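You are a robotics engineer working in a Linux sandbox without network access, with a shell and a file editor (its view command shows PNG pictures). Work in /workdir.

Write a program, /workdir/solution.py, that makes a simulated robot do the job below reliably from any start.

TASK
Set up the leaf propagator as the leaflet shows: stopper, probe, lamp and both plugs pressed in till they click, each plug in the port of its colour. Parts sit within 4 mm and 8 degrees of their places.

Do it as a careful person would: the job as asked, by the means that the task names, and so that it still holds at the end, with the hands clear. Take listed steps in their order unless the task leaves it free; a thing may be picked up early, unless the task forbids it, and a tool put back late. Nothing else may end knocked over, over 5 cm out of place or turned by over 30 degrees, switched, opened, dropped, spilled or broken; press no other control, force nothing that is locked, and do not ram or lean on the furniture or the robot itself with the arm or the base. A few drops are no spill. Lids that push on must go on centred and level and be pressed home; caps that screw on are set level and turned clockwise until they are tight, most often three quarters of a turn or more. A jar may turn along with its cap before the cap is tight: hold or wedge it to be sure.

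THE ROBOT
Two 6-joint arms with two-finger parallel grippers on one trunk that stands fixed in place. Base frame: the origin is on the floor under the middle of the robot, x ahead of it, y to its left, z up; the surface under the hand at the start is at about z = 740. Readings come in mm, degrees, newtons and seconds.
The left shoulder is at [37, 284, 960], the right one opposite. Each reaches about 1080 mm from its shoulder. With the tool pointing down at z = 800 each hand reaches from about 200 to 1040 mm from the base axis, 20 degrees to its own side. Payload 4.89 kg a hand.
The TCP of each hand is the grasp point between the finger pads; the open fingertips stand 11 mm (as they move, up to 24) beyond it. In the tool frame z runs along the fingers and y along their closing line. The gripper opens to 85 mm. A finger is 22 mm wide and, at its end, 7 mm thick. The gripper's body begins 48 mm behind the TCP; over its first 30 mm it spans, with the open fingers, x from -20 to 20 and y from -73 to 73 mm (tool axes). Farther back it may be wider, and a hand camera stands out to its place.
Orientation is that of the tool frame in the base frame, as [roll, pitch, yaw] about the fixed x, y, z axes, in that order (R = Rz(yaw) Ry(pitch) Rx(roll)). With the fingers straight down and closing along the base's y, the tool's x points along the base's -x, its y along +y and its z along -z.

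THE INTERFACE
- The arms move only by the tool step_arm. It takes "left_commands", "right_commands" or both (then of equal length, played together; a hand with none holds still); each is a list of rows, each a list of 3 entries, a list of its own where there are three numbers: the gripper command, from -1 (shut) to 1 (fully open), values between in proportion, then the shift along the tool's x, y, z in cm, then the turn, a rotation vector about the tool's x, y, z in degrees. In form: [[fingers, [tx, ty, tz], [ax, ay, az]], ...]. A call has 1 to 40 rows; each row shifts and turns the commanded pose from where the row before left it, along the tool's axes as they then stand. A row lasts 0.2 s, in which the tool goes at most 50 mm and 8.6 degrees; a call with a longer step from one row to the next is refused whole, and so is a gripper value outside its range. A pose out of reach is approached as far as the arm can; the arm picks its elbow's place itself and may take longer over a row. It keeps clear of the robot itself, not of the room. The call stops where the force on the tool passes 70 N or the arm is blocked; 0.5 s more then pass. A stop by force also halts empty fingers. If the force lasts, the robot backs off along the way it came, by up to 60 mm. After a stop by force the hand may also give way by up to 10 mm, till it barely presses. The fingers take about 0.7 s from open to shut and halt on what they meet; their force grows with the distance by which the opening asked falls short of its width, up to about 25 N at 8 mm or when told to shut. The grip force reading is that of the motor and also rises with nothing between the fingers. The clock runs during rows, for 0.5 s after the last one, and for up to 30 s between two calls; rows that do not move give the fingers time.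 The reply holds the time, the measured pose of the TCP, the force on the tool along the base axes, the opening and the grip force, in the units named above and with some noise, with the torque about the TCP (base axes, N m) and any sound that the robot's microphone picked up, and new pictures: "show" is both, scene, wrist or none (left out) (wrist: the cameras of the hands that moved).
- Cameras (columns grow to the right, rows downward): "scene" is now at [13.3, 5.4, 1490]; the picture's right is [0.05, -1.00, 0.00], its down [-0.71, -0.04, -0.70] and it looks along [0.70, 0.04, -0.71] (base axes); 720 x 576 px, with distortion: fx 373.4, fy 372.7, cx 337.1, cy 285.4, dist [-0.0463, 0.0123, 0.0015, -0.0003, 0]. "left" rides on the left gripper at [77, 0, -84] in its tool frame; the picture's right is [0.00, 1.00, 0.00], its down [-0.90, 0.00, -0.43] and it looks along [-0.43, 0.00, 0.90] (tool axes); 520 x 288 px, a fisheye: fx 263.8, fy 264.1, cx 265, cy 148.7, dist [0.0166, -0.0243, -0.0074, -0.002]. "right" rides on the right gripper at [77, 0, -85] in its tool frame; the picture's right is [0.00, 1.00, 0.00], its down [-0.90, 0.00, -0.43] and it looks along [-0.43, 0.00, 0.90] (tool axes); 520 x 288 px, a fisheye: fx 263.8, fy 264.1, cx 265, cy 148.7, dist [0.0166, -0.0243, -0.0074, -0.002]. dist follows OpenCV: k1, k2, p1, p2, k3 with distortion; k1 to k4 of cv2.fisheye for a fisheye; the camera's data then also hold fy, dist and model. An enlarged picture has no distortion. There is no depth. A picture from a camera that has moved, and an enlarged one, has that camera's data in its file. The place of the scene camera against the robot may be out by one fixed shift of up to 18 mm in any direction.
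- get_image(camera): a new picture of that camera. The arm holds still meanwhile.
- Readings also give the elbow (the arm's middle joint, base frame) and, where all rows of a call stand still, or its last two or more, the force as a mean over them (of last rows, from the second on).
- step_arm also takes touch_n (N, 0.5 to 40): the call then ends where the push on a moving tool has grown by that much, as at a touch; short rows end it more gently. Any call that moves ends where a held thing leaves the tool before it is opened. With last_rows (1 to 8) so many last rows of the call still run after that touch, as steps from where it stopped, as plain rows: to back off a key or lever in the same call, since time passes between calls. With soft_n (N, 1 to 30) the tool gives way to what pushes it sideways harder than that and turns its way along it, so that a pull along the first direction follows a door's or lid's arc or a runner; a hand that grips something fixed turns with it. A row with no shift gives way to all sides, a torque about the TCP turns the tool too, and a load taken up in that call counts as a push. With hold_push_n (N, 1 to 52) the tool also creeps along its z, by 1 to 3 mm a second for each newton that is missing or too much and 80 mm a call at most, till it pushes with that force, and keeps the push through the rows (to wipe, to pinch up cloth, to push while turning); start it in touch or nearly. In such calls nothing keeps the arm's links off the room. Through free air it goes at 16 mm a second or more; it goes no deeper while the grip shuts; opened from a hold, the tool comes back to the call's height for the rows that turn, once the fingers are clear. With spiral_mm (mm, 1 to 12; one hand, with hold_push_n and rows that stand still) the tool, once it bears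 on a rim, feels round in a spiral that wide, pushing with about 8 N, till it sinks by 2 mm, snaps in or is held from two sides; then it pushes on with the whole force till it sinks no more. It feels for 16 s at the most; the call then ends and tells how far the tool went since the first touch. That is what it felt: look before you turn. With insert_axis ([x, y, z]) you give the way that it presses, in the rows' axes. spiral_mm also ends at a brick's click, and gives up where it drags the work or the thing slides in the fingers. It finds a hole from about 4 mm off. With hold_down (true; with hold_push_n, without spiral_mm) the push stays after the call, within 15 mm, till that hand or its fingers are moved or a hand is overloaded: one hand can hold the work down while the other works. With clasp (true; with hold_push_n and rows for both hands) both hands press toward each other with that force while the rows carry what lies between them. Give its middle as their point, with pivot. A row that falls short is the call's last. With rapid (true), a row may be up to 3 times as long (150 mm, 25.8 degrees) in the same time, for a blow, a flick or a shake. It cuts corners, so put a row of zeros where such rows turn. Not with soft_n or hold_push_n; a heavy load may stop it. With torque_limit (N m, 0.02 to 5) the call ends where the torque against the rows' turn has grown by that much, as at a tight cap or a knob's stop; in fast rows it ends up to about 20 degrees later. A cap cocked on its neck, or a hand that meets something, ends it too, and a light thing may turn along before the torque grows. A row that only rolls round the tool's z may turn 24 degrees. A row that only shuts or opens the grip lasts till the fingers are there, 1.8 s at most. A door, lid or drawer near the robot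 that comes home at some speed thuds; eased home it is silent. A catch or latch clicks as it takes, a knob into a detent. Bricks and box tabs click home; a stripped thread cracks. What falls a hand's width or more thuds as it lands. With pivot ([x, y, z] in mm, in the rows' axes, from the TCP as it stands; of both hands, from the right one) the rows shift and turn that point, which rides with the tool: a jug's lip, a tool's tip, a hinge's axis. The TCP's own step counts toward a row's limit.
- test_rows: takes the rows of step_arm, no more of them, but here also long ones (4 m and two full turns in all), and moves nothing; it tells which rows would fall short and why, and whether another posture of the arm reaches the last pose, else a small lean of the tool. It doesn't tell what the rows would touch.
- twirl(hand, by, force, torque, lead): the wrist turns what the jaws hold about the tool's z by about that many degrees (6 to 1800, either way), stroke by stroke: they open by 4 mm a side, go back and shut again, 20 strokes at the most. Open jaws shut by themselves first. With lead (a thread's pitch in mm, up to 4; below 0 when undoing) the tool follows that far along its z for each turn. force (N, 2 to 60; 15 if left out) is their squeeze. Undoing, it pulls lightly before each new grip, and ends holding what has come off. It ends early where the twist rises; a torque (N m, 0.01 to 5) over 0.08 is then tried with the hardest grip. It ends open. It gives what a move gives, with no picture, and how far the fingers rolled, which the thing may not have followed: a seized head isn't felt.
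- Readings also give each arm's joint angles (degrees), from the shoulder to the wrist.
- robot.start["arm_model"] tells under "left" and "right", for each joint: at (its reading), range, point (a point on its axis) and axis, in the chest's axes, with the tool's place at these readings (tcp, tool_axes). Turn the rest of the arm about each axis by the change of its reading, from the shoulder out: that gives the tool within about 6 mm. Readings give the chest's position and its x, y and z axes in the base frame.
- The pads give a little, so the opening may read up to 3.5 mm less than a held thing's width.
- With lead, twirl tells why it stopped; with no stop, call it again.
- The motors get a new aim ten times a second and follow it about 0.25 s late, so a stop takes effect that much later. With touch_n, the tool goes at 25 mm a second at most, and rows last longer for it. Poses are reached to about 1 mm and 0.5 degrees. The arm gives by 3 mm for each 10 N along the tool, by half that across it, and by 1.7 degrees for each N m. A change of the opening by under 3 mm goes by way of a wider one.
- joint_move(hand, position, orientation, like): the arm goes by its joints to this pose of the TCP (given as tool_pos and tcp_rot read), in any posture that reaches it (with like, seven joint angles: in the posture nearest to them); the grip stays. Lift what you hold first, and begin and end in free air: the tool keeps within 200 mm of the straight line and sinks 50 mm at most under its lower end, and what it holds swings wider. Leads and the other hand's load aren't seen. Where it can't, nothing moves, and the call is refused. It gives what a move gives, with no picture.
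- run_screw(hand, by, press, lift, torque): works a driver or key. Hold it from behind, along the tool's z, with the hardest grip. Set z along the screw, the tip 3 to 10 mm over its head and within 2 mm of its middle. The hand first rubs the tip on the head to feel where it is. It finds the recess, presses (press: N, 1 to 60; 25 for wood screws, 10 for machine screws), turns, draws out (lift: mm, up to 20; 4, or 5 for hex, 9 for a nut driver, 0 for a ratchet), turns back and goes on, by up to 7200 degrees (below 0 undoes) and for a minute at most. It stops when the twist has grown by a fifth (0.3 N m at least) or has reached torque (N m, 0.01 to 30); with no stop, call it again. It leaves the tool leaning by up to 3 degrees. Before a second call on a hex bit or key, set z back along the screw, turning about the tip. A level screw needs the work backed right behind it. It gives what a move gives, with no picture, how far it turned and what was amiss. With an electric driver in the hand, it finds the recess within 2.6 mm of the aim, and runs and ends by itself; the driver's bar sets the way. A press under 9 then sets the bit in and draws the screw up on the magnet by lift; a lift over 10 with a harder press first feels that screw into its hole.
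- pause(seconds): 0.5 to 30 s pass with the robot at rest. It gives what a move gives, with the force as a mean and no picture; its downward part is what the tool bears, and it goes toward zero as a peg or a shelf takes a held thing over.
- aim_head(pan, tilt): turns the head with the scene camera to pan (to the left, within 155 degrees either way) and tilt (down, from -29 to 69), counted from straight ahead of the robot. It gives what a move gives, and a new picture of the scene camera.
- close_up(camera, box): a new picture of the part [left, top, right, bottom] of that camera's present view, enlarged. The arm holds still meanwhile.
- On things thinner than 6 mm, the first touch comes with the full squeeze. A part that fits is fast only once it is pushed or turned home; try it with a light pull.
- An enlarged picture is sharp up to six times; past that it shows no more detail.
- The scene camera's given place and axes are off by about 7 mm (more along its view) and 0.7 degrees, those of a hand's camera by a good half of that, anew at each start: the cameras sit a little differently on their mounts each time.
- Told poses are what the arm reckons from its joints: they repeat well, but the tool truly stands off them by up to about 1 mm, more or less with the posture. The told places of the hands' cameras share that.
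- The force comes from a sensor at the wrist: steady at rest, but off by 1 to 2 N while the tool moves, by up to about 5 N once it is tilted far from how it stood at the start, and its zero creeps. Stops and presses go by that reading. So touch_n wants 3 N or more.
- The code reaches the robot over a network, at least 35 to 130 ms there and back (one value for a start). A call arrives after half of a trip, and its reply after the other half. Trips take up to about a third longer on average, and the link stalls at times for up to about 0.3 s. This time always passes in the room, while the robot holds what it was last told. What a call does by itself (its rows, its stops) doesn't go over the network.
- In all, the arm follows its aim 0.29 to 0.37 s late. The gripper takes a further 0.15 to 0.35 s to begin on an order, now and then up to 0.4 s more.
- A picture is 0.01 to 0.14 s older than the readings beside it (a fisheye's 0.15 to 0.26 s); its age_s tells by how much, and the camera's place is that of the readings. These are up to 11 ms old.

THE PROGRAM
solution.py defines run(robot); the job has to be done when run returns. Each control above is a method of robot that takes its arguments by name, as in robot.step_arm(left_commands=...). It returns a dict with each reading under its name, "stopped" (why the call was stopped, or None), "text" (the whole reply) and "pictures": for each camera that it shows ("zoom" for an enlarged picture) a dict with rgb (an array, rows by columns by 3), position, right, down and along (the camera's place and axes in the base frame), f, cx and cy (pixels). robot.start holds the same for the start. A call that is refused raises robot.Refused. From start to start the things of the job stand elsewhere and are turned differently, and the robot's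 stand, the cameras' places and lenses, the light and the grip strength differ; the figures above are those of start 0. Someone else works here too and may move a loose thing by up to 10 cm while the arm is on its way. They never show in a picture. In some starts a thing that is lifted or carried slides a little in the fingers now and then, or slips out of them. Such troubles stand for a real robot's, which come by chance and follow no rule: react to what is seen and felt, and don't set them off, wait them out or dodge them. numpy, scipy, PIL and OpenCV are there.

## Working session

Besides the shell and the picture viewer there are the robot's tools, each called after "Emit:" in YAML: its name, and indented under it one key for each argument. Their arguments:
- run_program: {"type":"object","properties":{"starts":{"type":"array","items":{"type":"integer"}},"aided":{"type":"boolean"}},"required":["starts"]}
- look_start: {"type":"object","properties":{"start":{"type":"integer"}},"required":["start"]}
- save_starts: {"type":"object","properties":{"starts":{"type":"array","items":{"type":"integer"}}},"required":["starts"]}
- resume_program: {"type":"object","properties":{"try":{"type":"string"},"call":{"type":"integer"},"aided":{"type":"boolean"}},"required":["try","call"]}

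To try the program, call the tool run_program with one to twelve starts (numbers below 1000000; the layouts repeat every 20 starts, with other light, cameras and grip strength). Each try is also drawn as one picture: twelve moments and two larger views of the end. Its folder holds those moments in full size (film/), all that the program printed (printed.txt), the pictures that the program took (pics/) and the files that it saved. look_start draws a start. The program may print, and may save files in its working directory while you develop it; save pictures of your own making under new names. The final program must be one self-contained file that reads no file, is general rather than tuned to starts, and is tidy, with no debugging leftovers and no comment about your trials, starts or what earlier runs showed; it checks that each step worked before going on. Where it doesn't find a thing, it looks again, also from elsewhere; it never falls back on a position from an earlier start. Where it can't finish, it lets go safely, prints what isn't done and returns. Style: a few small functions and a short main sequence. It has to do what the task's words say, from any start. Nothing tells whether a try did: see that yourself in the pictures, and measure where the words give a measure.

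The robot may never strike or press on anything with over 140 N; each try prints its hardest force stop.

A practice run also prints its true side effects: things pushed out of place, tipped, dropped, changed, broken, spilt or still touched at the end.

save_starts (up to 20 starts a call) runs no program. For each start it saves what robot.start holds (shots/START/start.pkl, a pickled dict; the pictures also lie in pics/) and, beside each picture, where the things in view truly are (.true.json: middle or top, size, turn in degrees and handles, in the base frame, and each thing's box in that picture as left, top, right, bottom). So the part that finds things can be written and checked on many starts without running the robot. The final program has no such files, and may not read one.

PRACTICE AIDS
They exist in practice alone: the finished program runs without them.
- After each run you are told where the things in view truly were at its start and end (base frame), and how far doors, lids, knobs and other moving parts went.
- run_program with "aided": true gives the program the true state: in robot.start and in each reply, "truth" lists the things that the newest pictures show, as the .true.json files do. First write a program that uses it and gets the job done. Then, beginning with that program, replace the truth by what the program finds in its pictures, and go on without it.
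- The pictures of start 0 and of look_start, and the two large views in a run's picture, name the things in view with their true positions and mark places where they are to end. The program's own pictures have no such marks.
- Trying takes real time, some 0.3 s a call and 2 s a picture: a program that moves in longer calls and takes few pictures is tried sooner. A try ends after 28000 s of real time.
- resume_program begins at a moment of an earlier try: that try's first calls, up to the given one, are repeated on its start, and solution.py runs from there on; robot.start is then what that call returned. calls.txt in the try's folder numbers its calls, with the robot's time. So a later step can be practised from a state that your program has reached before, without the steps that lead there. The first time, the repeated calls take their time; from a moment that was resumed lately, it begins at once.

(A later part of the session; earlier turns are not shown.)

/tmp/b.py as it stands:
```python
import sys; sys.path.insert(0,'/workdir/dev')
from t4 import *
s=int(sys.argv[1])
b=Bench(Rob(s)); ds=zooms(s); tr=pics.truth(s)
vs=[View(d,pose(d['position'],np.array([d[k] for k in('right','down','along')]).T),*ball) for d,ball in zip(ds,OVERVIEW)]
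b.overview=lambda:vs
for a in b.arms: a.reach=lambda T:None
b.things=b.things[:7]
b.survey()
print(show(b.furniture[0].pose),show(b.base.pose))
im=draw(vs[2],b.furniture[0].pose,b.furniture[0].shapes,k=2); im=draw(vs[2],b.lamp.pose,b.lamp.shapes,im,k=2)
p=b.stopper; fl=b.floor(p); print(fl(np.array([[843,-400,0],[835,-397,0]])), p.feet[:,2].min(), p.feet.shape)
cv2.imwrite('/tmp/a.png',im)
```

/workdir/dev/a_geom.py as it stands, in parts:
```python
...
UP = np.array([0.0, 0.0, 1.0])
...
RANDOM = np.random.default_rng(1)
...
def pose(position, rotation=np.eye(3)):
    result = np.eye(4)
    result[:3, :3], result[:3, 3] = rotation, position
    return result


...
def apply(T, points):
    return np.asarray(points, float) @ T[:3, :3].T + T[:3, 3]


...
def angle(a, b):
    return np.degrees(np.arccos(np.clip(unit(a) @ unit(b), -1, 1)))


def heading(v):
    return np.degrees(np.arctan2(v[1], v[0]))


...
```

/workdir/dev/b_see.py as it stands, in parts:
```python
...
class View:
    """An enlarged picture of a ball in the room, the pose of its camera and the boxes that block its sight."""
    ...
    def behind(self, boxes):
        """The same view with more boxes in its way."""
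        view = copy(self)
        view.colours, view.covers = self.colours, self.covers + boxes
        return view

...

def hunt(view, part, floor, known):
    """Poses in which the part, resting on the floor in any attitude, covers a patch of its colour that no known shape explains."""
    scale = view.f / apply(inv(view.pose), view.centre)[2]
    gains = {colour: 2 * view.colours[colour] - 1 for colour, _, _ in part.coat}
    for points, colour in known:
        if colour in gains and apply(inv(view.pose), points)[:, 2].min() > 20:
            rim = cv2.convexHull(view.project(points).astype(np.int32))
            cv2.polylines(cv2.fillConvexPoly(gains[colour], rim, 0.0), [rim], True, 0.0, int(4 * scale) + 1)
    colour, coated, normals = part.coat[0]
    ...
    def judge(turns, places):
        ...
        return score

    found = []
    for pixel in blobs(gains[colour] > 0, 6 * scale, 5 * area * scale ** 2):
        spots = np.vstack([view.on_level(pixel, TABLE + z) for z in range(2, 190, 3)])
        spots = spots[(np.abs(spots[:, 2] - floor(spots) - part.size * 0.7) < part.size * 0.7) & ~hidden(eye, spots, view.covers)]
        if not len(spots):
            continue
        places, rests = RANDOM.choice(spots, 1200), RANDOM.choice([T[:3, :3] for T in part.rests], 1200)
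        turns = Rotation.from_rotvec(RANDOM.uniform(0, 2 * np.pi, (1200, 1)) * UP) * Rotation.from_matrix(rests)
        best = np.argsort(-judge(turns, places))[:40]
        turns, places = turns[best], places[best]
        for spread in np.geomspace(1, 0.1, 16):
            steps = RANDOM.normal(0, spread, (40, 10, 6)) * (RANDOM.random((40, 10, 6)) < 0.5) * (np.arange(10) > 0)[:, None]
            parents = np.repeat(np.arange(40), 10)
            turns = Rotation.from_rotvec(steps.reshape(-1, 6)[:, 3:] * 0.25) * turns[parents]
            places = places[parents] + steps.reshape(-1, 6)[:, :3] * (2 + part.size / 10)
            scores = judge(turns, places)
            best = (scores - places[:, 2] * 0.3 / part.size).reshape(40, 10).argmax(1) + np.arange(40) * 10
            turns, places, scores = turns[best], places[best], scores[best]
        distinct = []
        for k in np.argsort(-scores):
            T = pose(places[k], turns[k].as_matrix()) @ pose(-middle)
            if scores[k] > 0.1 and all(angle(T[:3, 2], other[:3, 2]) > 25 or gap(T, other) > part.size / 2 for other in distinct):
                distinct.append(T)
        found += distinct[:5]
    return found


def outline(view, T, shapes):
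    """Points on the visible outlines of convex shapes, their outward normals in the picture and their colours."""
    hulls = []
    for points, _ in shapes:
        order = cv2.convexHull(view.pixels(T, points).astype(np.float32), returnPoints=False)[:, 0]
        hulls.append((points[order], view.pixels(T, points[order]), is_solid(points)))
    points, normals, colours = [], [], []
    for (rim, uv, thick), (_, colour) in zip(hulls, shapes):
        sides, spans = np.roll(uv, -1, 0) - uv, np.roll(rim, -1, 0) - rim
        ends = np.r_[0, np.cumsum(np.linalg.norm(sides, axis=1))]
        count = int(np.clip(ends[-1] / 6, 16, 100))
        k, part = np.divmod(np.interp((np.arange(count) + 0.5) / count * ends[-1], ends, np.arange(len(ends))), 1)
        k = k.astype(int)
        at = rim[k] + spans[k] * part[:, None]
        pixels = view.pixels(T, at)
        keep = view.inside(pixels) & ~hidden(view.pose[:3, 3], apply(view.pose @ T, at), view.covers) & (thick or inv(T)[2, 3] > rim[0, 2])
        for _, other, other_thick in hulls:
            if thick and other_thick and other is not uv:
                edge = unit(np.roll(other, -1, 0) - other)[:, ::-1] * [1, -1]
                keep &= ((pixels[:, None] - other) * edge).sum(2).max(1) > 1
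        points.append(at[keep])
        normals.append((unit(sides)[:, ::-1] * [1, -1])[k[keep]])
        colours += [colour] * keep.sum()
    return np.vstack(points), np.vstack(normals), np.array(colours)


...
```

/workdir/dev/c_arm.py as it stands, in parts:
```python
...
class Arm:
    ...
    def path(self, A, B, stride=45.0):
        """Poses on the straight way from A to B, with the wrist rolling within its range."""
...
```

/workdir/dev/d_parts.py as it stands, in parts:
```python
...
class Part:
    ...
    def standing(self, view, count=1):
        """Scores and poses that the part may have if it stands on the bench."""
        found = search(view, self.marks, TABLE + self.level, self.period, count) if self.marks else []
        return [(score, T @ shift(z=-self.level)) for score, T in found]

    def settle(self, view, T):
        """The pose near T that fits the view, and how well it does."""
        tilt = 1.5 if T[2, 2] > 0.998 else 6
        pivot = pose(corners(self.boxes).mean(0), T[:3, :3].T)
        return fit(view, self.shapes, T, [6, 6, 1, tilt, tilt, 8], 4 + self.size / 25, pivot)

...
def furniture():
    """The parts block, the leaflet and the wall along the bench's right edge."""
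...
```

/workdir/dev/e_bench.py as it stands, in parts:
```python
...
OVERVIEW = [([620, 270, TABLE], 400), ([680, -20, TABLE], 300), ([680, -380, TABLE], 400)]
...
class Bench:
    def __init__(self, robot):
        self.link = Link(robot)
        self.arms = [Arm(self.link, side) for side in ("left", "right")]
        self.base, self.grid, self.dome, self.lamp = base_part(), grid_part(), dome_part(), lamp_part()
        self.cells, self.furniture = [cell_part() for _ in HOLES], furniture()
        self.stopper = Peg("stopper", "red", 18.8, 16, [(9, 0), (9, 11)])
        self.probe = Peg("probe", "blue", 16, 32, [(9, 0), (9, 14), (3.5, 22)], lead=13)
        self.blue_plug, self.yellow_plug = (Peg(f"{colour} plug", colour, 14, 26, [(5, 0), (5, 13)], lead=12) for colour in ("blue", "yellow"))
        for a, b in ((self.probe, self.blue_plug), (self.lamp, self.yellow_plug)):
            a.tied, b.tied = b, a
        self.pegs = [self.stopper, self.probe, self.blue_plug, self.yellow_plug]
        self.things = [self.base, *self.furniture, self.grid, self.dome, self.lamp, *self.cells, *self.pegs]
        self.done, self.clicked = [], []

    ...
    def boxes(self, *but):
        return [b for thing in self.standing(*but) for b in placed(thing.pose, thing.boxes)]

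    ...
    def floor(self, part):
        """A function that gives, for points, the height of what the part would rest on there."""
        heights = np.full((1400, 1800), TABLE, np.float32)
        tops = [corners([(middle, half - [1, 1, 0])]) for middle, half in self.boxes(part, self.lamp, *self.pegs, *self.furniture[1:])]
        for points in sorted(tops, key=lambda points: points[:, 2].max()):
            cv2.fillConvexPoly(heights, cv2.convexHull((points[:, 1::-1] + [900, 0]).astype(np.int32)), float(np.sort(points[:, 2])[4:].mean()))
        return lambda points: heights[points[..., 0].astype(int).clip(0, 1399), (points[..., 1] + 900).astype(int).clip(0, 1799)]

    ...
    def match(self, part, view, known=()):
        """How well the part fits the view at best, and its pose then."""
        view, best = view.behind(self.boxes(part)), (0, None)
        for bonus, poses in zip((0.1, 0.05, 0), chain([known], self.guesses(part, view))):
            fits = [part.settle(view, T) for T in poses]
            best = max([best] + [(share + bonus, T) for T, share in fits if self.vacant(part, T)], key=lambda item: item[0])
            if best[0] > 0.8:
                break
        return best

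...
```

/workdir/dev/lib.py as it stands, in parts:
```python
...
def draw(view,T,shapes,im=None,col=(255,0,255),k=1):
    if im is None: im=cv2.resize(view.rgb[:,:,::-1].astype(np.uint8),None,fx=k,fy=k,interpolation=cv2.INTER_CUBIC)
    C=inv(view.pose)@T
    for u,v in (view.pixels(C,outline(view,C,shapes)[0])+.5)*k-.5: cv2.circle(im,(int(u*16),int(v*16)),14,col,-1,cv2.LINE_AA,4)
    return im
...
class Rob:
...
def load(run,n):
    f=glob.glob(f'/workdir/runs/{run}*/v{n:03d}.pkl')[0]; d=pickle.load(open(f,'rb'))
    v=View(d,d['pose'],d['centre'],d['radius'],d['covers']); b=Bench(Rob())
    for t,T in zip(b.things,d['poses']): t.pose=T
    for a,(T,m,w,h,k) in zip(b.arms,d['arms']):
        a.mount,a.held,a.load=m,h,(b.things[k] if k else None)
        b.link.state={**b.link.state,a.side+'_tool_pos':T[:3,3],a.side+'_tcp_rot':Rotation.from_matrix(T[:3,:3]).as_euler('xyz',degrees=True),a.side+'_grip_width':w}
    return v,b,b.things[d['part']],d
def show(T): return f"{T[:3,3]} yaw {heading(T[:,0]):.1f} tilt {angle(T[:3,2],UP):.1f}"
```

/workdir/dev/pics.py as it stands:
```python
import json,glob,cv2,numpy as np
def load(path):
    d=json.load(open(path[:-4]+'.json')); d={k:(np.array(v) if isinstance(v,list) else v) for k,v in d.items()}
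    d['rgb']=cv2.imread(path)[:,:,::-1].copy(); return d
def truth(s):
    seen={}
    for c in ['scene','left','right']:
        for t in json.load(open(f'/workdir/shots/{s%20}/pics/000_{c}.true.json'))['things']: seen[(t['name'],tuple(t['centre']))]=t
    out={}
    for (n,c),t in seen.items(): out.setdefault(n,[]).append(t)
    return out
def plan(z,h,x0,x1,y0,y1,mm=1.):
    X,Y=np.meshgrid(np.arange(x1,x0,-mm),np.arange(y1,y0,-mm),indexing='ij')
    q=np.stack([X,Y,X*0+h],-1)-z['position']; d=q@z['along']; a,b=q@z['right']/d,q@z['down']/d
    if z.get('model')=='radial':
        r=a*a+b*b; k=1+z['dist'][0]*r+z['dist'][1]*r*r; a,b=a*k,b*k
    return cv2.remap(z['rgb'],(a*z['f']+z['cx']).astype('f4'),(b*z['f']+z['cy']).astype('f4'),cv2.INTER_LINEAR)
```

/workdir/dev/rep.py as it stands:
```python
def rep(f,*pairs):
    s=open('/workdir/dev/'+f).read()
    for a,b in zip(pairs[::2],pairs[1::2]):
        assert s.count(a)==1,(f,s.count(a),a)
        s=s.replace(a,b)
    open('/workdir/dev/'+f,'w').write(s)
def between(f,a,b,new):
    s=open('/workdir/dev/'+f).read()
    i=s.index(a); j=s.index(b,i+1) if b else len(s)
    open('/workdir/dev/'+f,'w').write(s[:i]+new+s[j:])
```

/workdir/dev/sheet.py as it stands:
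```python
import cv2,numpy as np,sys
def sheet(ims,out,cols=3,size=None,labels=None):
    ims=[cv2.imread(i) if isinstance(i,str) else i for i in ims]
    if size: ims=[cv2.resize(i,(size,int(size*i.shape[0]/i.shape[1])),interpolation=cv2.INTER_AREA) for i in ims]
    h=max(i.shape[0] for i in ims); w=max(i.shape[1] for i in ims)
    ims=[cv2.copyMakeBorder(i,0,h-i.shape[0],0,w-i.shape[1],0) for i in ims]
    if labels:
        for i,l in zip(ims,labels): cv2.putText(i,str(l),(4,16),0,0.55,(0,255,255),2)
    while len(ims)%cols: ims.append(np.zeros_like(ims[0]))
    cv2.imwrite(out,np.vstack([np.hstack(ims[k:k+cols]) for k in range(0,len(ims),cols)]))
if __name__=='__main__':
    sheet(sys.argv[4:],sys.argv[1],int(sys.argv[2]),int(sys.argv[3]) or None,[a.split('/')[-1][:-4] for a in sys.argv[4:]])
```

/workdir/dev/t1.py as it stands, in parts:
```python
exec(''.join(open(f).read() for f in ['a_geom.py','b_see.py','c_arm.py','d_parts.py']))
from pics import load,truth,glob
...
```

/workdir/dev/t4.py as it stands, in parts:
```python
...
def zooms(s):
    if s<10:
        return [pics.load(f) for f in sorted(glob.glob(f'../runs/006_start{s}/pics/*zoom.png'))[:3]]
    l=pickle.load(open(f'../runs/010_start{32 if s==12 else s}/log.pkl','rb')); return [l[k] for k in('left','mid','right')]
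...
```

View /tmp/a.png

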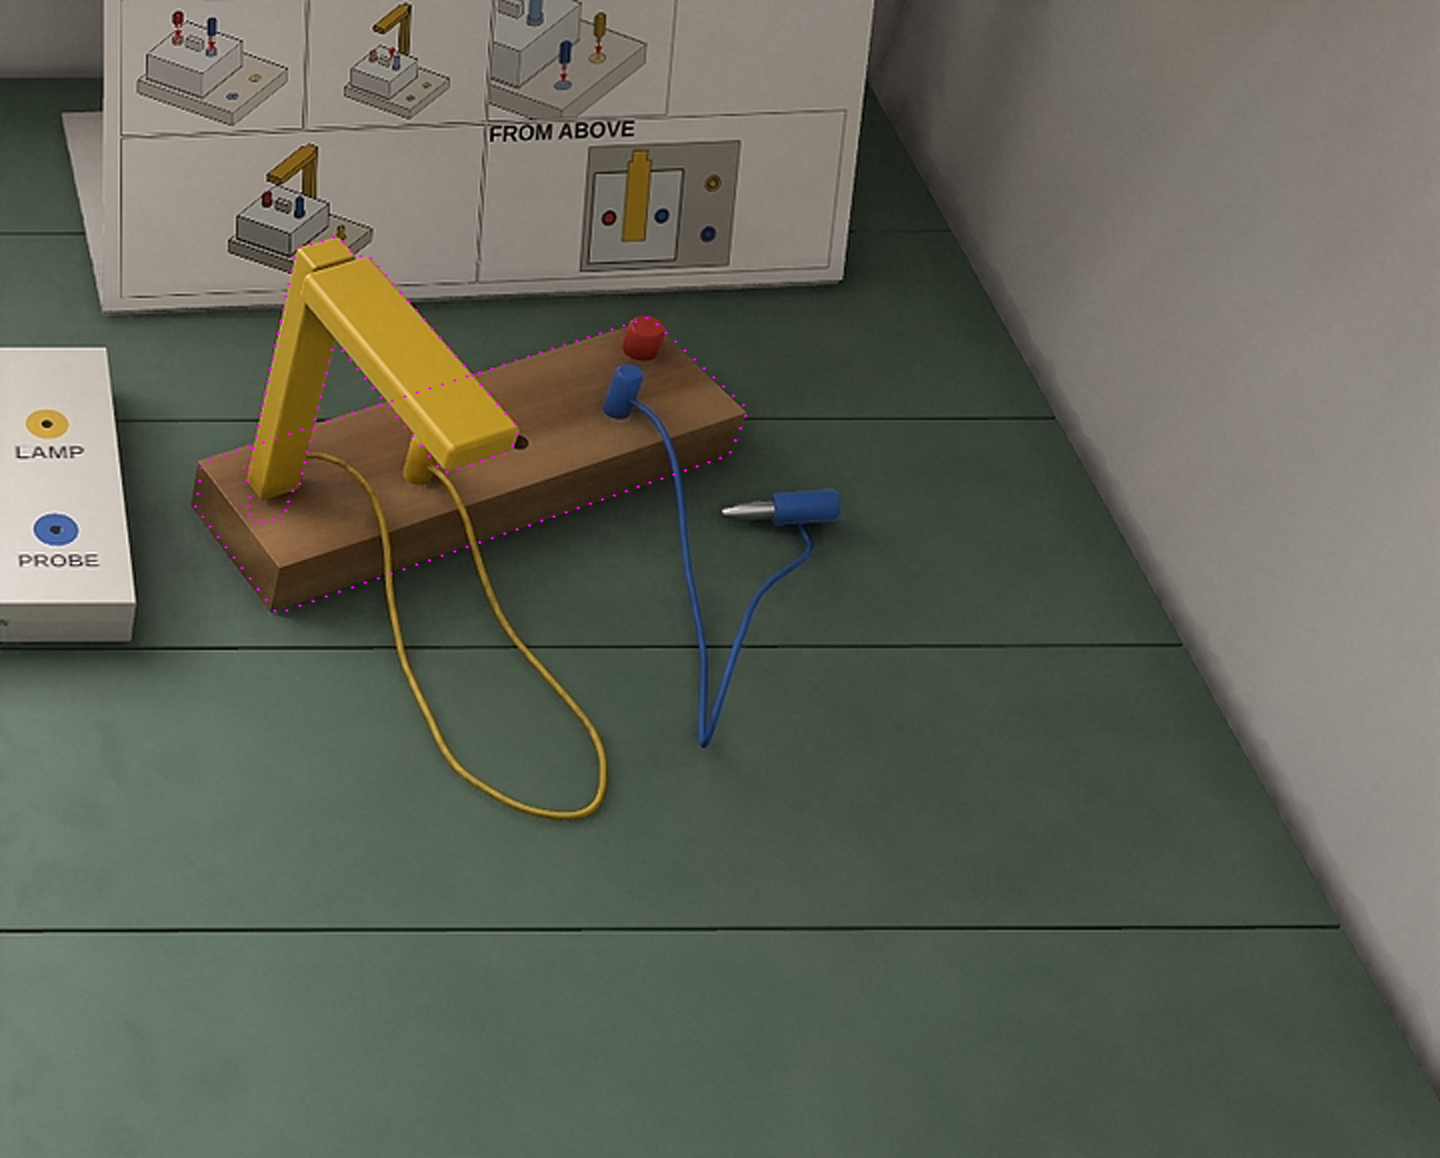

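```bash
cd /workdir/dev; export OMP_NUM_THREADS=1; cat >> /tmp/b.py <<'E'
import inspect
src=open('b_see.py').read(); i=src.index('def hunt'); j=src.index('def outline')
code=src[i:j].replace("        turns, places = turns[best], places[best]\n","        turns, places = turns[best], places[best]; print(turns.as_matrix()[:,2,2].round(1))\n").replace("        distinct = []\n","        distinct = []; print(turns.as_matrix()[:,2,2].round(1),scores)\n")
exec(code)
v=vs[2].behind(b.boxes(p))
known = [(apply(thing.pose, points), colour) for thing in b.standing(p) for points, colour in thing.shapes]
for T in hunt(v,p,fl,known): print(show(T))
print([T[2,2] for T in p.rests])
E
python /tmp/b.py 0
```

```text
[ 778.23 -303.53  740.  ] yaw -66.0 tilt 0.0 [756.86  -7.38 740.  ] yaw -89.7 tilt 0.0
[772. 772.] -11.0 (216, 3)
[-1.  0.  0. -1. -1. -1. -1. -1. -1. -1. -1. -1. -1. -1. -1. -1. -1. -1. -1. -1. -1. -1. -1. -1. -1. -1. -1.  0. -1. -1. -1. -1.  0. -1. -1.  0.  0. -1. -1. -1.]
[-1.  0.  0. -1. -1. -1. -1. -1. -1. -1. -1. -1. -1. -1. -1. -1. -1. -1. -1. -1. -1. -1. -1. -1. -1. -1. -1.  0. -1. -1. -1. -1. -0. -1. -1. -0. -0. -1. -1. -1.] [0.78 0.77 0.77 0.78 0.78 0.78 0.77 0.77 0.77 0.77 0.77 0.78 0.77 0.77 0.77 0.77 0.77 0.76 0.77 0.77 0.78 0.77 0.77 0.77 0.77 0.77 0.77 0.76 0.77 0.77 0.77 0.77 0.76 0.77 0.77 0.76 0.76 0.77 0.77
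 0.77]
[ 843.53 -400.24  788.45] yaw 45.3 tilt 176.5
[ 835.28 -397.38  781.38] yaw 85.8 tilt 89.3
[ 848.68 -402.82  781.63] yaw 173.0 tilt 90.9
[np.float64(1.0), np.float64(2.220446049250313e-16), np.float64(2.220446049250313e-16), np.float64(-1.0)]
```

```bash
cd /workdir/dev; export OMP_NUM_THREADS=1; python - <<'E'
from rep import *
rep('b_see.py','''        places, rests = RANDOM.choice(spots, 1200), RANDOM.choice([T[:3, :3] for T in part.rests], 1200)
        turns = Rotation.from_rotvec(RANDOM.uniform(0, 2 * np.pi, (1200, 1)) * UP) * Rotation.from_matrix(rests)
        best = np.argsort(-judge(turns, places))[:40]
''','''        places, kinds = RANDOM.choice(spots, 1200), np.arange(1200) % len(part.rests)
        turns = Rotation.from_rotvec(RANDOM.uniform(0, 2 * np.pi, (1200, 1)) * UP) * Rotation.from_matrix(np.array(part.rests)[kinds, :3, :3])
        best = np.lexsort((-judge(turns, places), kinds)).reshape(len(part.rests), -1).T.ravel()[:40]
''')
rep('e_bench.py','[(share + bonus, T) for T, share in fits','[(share + bonus + 0.08 * (T[2, 2] - 1), T) for T, share in fits',
 'self.pegs = [self.stopper, self.probe, self.blue_plug, self.yellow_plug]','self.pegs = [self.stopper, self.yellow_plug, self.blue_plug, self.probe]')
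E
(python t4.py 0 1 2 3 4 5 6 7 8 9 > /tmp/o1 2>&1 & python t4.py 10 11 12 13 14 15 16 17 18 19 > /tmp/o2 2>&1; wait); cat /tmp/o1 /tmp/o2
```

```text
0 33s parts block 2 grid 1 dome 5 lamp 3/2 cell 2 cell 2 cell 3 cell 2 stopper 1/2 yellow plug 7/72 blue plug 0/1 probe 6/102
1 31s parts block 6 grid 1 dome 3 lamp 3/1 cell 7 cell 2 cell 3 cell 2 stopper 2/7 yellow plug:NONE blue plug 1/2 probe 20/95
2 27s parts block 5 grid 1 dome 2 lamp 1/2 cell 2 cell 2 cell 1 cell 1 stopper 9/89 yellow plug 220/113 blue plug 300/24 probe 298/153
3 22s parts block 5 grid 5 dome 1 lamp 1/2 cell 3 cell 3 cell 7 cell 6 stopper 9/96 yellow plug 3/10 blue plug 6/66 probe 14/51
4 20s parts block 4 grid 2 dome 4 lamp 2/2 cell 2 cell 1 cell 2 cell 488 stopper 1/2 yellow plug 2/85 blue plug 1/92 probe 1/79
5 20s parts block 2 grid 2 dome 1 lamp 53/18 cell 3 cell 8 cell 2 cell 1 stopper 1/3 yellow plug 3/76 blue plug 2/89 probe 2/77
6 20s parts block 5 grid 1 dome 4 lamp 1/2 cell 1 cell 2 cell 2 cell 3 stopper 12/178 yellow plug 0/89 blue plug 13/96 probe 39/107
7 25s parts block 3 grid 1 dome 0 lamp 2/2 cell 2 cell 2 cell 3 cell 2 stopper 9/91 yellow plug 2/82 blue plug 1/91 probe 2/74
8 22s parts block 6 grid 2 dome 4 lamp 10/3 cell 2 cell 3 cell 6 cell 3 stopper 10/86 yellow plug:NONE blue plug 238/52 probe 228/151
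9 21s parts block 4 grid 0 dome 1 lamp 1/2 cell 3 cell 2 cell 4 cell 4 stopper 10/90 yellow plug 8/89 blue plug 1/90 probe 1/73
10 32s parts block 2 grid 2 dome 3 lamp 3/2 cell 1 cell 2 cell 2 cell 3 stopper 11/90 yellow plug 5/14 blue plug 10/89 probe 24/122
11 33s parts block 4 grid 1 dome 2 lamp 2/2 cell 1 cell 2 cell 3 cell 3 stopper 10/86 yellow plug 1/90 blue plug 0/1 probe 20/39
12 24s grid 1 dome 5 lamp 1/2 cell 2 cell 3 cell 3 cell 3 stopper 1/1 yellow plug 312/16 blue plug 1/80 probe:NONE
13 23s parts block 7 grid 4 dome 3 lamp 2/2 cell 2 cell 1 cell 1 cell 2 stopper 11/87 yellow plug 3/7 blue plug 2/1 probe 3/73
14 20s parts block 8 grid 1 dome 6 lamp 1/3 cell 2 cell 2 cell 3 cell 2 stopper 10/91 yellow plug 1/4 blue plug 1/1 probe 1/77
15 20s parts block 3 grid 4 dome 3 lamp 3/2 cell 1 cell 2 cell 1 cell 3 stopper 10/86 yellow plug 4/13 blue plug 2/92 probe 28/28
16 20s grid 2 dome 5 lamp 2/2 cell 2 cell 3 cell 4 cell 4 stopper 1/1 yellow plug 5/17 blue plug 1/3 probe 4/94
17 27s parts block 8 grid 2 dome 4 lamp 2/2 cell 2 cell 2 cell 2 cell 6 stopper 1/3 yellow plug 4/10 blue plug 0/2 probe 12/57
18 20s parts block 5 grid 4 dome 3 lamp 29/4 cell 1 cell 2 cell 3 cell 1 stopper 9/96 yellow plug 1/90 blue plug 1/87 probe:NONE
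19 20s parts block 3 grid 2 dome 4 lamp 1/2 cell 2 cell 2 cell 3 cell 3 stopper 8/87 yellow plug:NONE blue plug 2/87 probe 2/90
```

```bash
cd /workdir/dev; export OMP_NUM_THREADS=1; python - <<'E'
import cv2,numpy as np
ims=[cv2.imread(f'/tmp/lay{s}.png')[60:420,60:620] for s in (2,8,5,18)]
cv2.imwrite('/tmp/a.png',cv2.resize(np.vstack([np.hstack(ims[:2]),np.hstack(ims[2:])]),None,fx=1.3,fy=1.3,interpolation=cv2.INTER_CUBIC))
import pickle
from lib import *
for s in (2,8,5,18):
    P=pickle.load(open(f'/tmp/lay{s}.pkl','rb')); print(s,[show(T) for T in P[1:4]])
E
```

```text
2 ['[ 647.19 -330.43  740.  ] yaw -83.6 tilt 0.0', '[984.42 236.65 740.  ] yaw -87.6 tilt 0.0', '[ 761.47 -585.13  740.  ] yaw -179.6 tilt 0.0']
8 ['[ 719.64 -416.37  740.  ] yaw -83.5 tilt 0.0', '[ 829.59 -407.02  740.  ] yaw -87.5 tilt 0.0', '[ 764.06 -685.89  740.  ] yaw -179.5 tilt 0.0']
5 ['[ 733.91 -355.9   740.  ] yaw -105.1 tilt 0.0', '[ 823.75 -351.93  740.  ] yaw -91.1 tilt 0.0', '[ 720.28 -635.86  740.  ] yaw 179.9 tilt 0.0']
18 ['[ 711.75 -358.62  740.  ] yaw -84.4 tilt 0.0', '[ 805.96 -339.45  740.  ] yaw -88.4 tilt 0.0', '[ 720.14 -634.33  740.  ] yaw 179.6 tilt 0.0']
```

View /tmp/a.png

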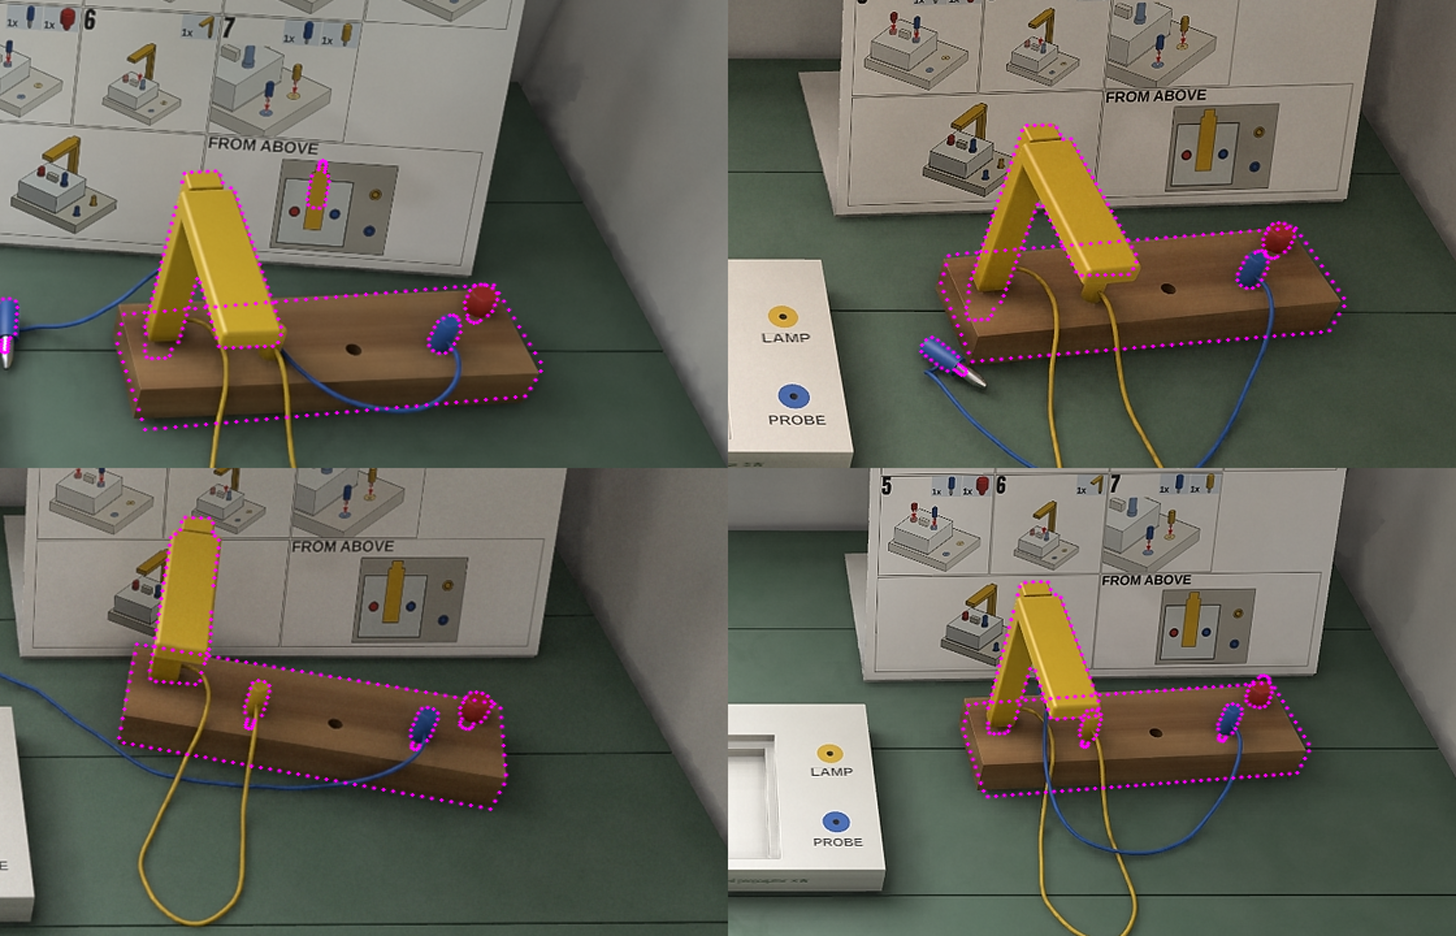

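```bash
cd /workdir/dev; export OMP_NUM_THREADS=1; cat > /tmp/c.py <<'E'
import sys; sys.path.insert(0,'/workdir/dev')
from t4 import *
for s in range(20):
    b=Bench(Rob(s)); ds=zooms(s)
    vs=[View(d,pose(d['position'],np.array([d[k] for k in('right','down','along')]).T),*ball) for d,ball in zip(ds,OVERVIEW)]
    L=b.furniture[1]
    print(s,[(round(float(sc),2),T[:2,3].round().tolist(),round(heading(T[:,0]))) for v in vs for sc,T in L.standing(v)])
E
python /tmp/c.py & cat > /tmp/d.py <<'E'
import sys; sys.path.insert(0,'/workdir/dev')
from lib import *
for run,n in [('011',113),('011',116),('011',119),('011',122),('016',211),('016',217)]:
    v,b,p,d=load(run,n)
    for t in b.pegs: t.pose=None
    for q in b.pegs:
        w=v.behind(b.boxes(q)); known=[(apply(thing.pose, points), colour) for thing in b.standing(q) for points, colour in thing.shapes]
        r=sorted([q.settle(w,T) for T in hunt(w,q,b.floor(q),known)],key=lambda x:-x[1])
        if r: print(run,n,q.name,[(round(float(sh),2),int(angle(T[:3,2],UP)),T[:3,3].round().astype(int).tolist()) for T,sh in r[:5]])
E
python /tmp/d.py > /tmp/o2; wait; cat /tmp/o2
```

```text
0 [(0.59, [788.0, 338.0], -94), (0.69, [665.0, -88.0], -94), (0.94, [924.0, -329.0], -85)]
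1 [(0.82, [1058.0, 196.0], -88), (0.73, [580.0, -102.0], -91), (0.93, [828.0, -388.0], -91)]
2 [(0.84, [971.0, 292.0], -88), (0.81, [972.0, 114.0], -88), (0.75, [745.0, -300.0], -94)]
3 [(0.83, [1018.0, 220.0], -88), (0.81, [1013.0, 71.0], -88), (0.88, [825.0, -435.0], -94)]
4 [(0.84, [985.0, 179.0], -88), (0.84, [987.0, 119.0], -88), (0.91, [796.0, -312.0], -88)]
5 [(0.81, [1028.0, 210.0], -88), (0.78, [1029.0, 57.0], -88), (0.94, [829.0, -358.0], -91)]
6 [(0.83, [1019.0, 180.0], -88), (0.81, [1017.0, -28.0], -88), (0.91, [812.0, -408.0], -85)]
7 [(0.83, [986.0, 278.0], -88), (0.82, [987.0, 119.0], -88), (0.94, [792.0, -317.0], -88)]
8 [(0.83, [1005.0, 199.0], -91), (0.82, [1004.0, 71.0], -88), (0.93, [805.0, -420.0], -88)]
9 [(0.82, [1053.0, 201.0], -88), (0.72, [570.0, -92.0], -91), (0.96, [820.0, -370.0], -94)]
10 [(0.83, [1060.0, 267.0], -91), (0.85, [830.0, -221.0], -91), (0.96, [831.0, -229.0], -91)]
11 [(0.83, [1097.0, 222.0], -88), (0.78, [890.0, -255.0], -97), (0.93, [890.0, -256.0], -97)]
12 [(0.63, [946.0, 183.0], -70), (0.7, [682.0, -205.0], -97), (0.77, [964.0, -618.0], -85)]
13 [(0.83, [986.0, 144.0], -88), (0.72, [515.0, -33.0], -94), (0.93, [801.0, -297.0], -88)]
14 [(0.83, [1069.0, 310.0], -88), (0.85, [870.0, -221.0], -88), (0.95, [868.0, -230.0], -88)]
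15 [(0.83, [978.0, 75.0], -88), (0.72, [510.0, -38.0], -94), (0.91, [752.0, -319.0], -97)]
16 [(0.73, [703.0, 148.0], -106), (0.73, [659.0, -109.0], -91), (0.93, [932.0, -399.0], -91)]
17 [(0.81, [1100.0, 282.0], -88), (0.75, [615.0, -34.0], -91), (0.96, [904.0, -315.0], -91)]
18 [(0.84, [1035.0, 151.0], -88), (0.71, [570.0, -97.0], -91), (0.91, [812.0, -336.0], -88)]
19 [(0.83, [1070.0, 152.0], -88), (0.71, [585.0, -98.0], -91), (0.93, [854.0, -334.0], -91)]
011 113 stopper [(0.95, 177, [726, -381, 788]), (0.9, 4, [725, -381, 774]), (0.43, 83, [732, -383, 781]), (0.43, 96, [718, -379, 783]), (0.27, 91, [718, -383, 781])]
011 113 blue plug [(0.65, 6, [696, -339, 773]), (0.56, 172, [694, -339, 798]), (0.33, 91, [696, -341, 779]), (0.32, 91, [704, -338, 779]), (0.32, 102, [704, -335, 784])]
011 113 probe [(0.68, 162, [690, -338, 805]), (0.63, 2, [693, -338, 773]), (0.62, 101, [673, -340, 785]), (0.3, 130, [698, -335, 798]), (0.25, 101, [703, -336, 786])]
011 116 blue plug [(0.32, 95, [632, -372, 749]), (0.29, 35, [606, -374, 752]), (0.16, 130, [624, -370, 761]), (0.13, 86, [604, -376, 747])]
011 116 probe [(0.88, 78, [634, -371, 747]), (0.64, 106, [604, -375, 754]), (0.58, 91, [633, -370, 755]), (0.43, 17, [603, -373, 762]), (0.37, 151, [621, -368, 771])]
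011 119 stopper [(1.0, 0, [726, -381, 772]), (0.89, 179, [726, -381, 788]), (0.79, 84, [732, -383, 781]), (0.63, 62, [730, -381, 780]), (0.4, 90, [719, -385, 782])]
011 119 blue plug [(0.95, 1, [694, -339, 772]), (0.7, 179, [695, -339, 798]), (0.64, 124, [688, -339, 787]), (0.55, 55, [707, -338, 777])]
011 119 probe [(0.44, 127, [681, -341, 795]), (0.32, 14, [697, -339, 773]), (0.23, 166, [688, -339, 805]), (0.2, 94, [685, -341, 782]), (0.14, 92, [706, -339, 781])]
011 122 yellow plug [(0.95, 0, [704, -219, 772]), (0.79, 179, [704, -219, 798]), (0.62, 127, [699, -224, 787]), (0.61, 54, [712, -211, 777])]
016 211 blue plug [(0.48, 105, [555, -118, 754]), (0.34, 43, [544, -101, 751]), (0.28, 78, [548, -95, 747]), (0.21, 72, [556, -113, 747]), (0.19, 102, [544, -96, 752])]
016 211 probe [(0.84, 116, [551, -120, 763]), (0.79, 88, [557, -119, 751]), (0.57, 121, [539, -96, 762]), (0.53, 53, [553, -118, 757]), (0.52, 50, [542, -95, 757])]
016 217 blue plug [(0.52, 112, [555, -118, 756]), (0.21, 85, [559, -118, 747]), (0.12, 103, [544, -96, 753]), (0.09, 57, [556, -113, 749]), (0.05, 61, [546, -96, 748])]
016 217 probe [(0.75, 119, [550, -120, 765]), (0.75, 92, [556, -119, 752]), (0.64, 53, [552, -118, 758]), (0.56, 122, [538, -96, 764]), (0.49, 49, [542, -95, 757])]
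```

```bash
cd /workdir/dev; export OMP_NUM_THREADS=1; cat > /tmp/d.py <<'E'
import sys; sys.path.insert(0,'/workdir/dev')
from lib import *
ims=[]
for run,n in [('011',113),('016',211),('016',217)]:
    v,b,p,d=load(run,n); print(p.name,show(p.pose),[(t['name'],t['centre'],t.get('tilt')) for t in d['truth'] if 'probe' in t['name']])
    for t in b.pegs: t.pose=None
    q=b.probe
    w=v.behind(b.boxes(q)); known=[(apply(thing.pose, points), colour) for thing in b.standing(q) for points, colour in thing.shapes]
    H=hunt(w,q,b.floor(q),known); print([show(T) for T in H])
    r=sorted([q.settle(w,T) for T in H],key=lambda x:-x[1])
    for T,sh in r[:2]: ims.append(draw(w,T,q.shapes))
sheet(ims,'/tmp/a.png',2)
E
python /tmp/d.py
```

```text
stopper [ 718.24 -377.54  781.11] yaw -29.1 tilt 92.2 [('blue probe', [629.0, -372.0, 748.0], 78), ('probe lead', [590.0, -317.0, 757.0], None)]
['[ 699.87 -334.07  790.88] yaw 174.1 tilt 112.6', '[ 702.4  -337.11  779.76] yaw 88.0 tilt 84.2', '[ 690.41 -339.17  804.24] yaw -177.7 tilt 177.0', '[ 695.31 -335.95  773.29] yaw 121.0 tilt 11.3', '[ 707.76 -329.23  779.89] yaw 110.0 tilt 89.0']
yellow plug [ 558.01 -119.32  748.89] yaw -61.3 tilt 79.3 [('blue probe', [556.0, -115.0, 748.0], 78), ('probe lead', [564.0, -265.0, 749.0], None)]
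['[538.88 -96.49 763.22] yaw -126.6 tilt 123.1', '[542.05 -95.2  755.33] yaw -108.0 tilt 50.5', '[ 548.35 -117.92  765.48] yaw 114.1 tilt 129.5', '[ 556.6  -119.42  751.62] yaw 109.3 tilt 96.9', '[ 555.43 -119.92  749.36] yaw 166.1 tilt 69.4']
yellow plug [ 557.55 -119.22  749.59] yaw -61.1 tilt 78.3 [('blue probe', [556.0, -115.0, 748.0], 78), ('probe lead', [564.0, -265.0, 749.0], None)]
['[539.96 -96.38 761.67] yaw 45.8 tilt 118.8', '[ 551.7  -116.12  756.14] yaw -179.0 tilt 47.5', '[ 548.68 -118.04  765.25] yaw -48.8 tilt 128.4', '[ 554.6  -119.41  754.9 ] yaw 112.3 tilt 103.5', '[541.9  -96.61 756.68] yaw -128.3 tilt 45.4']
```

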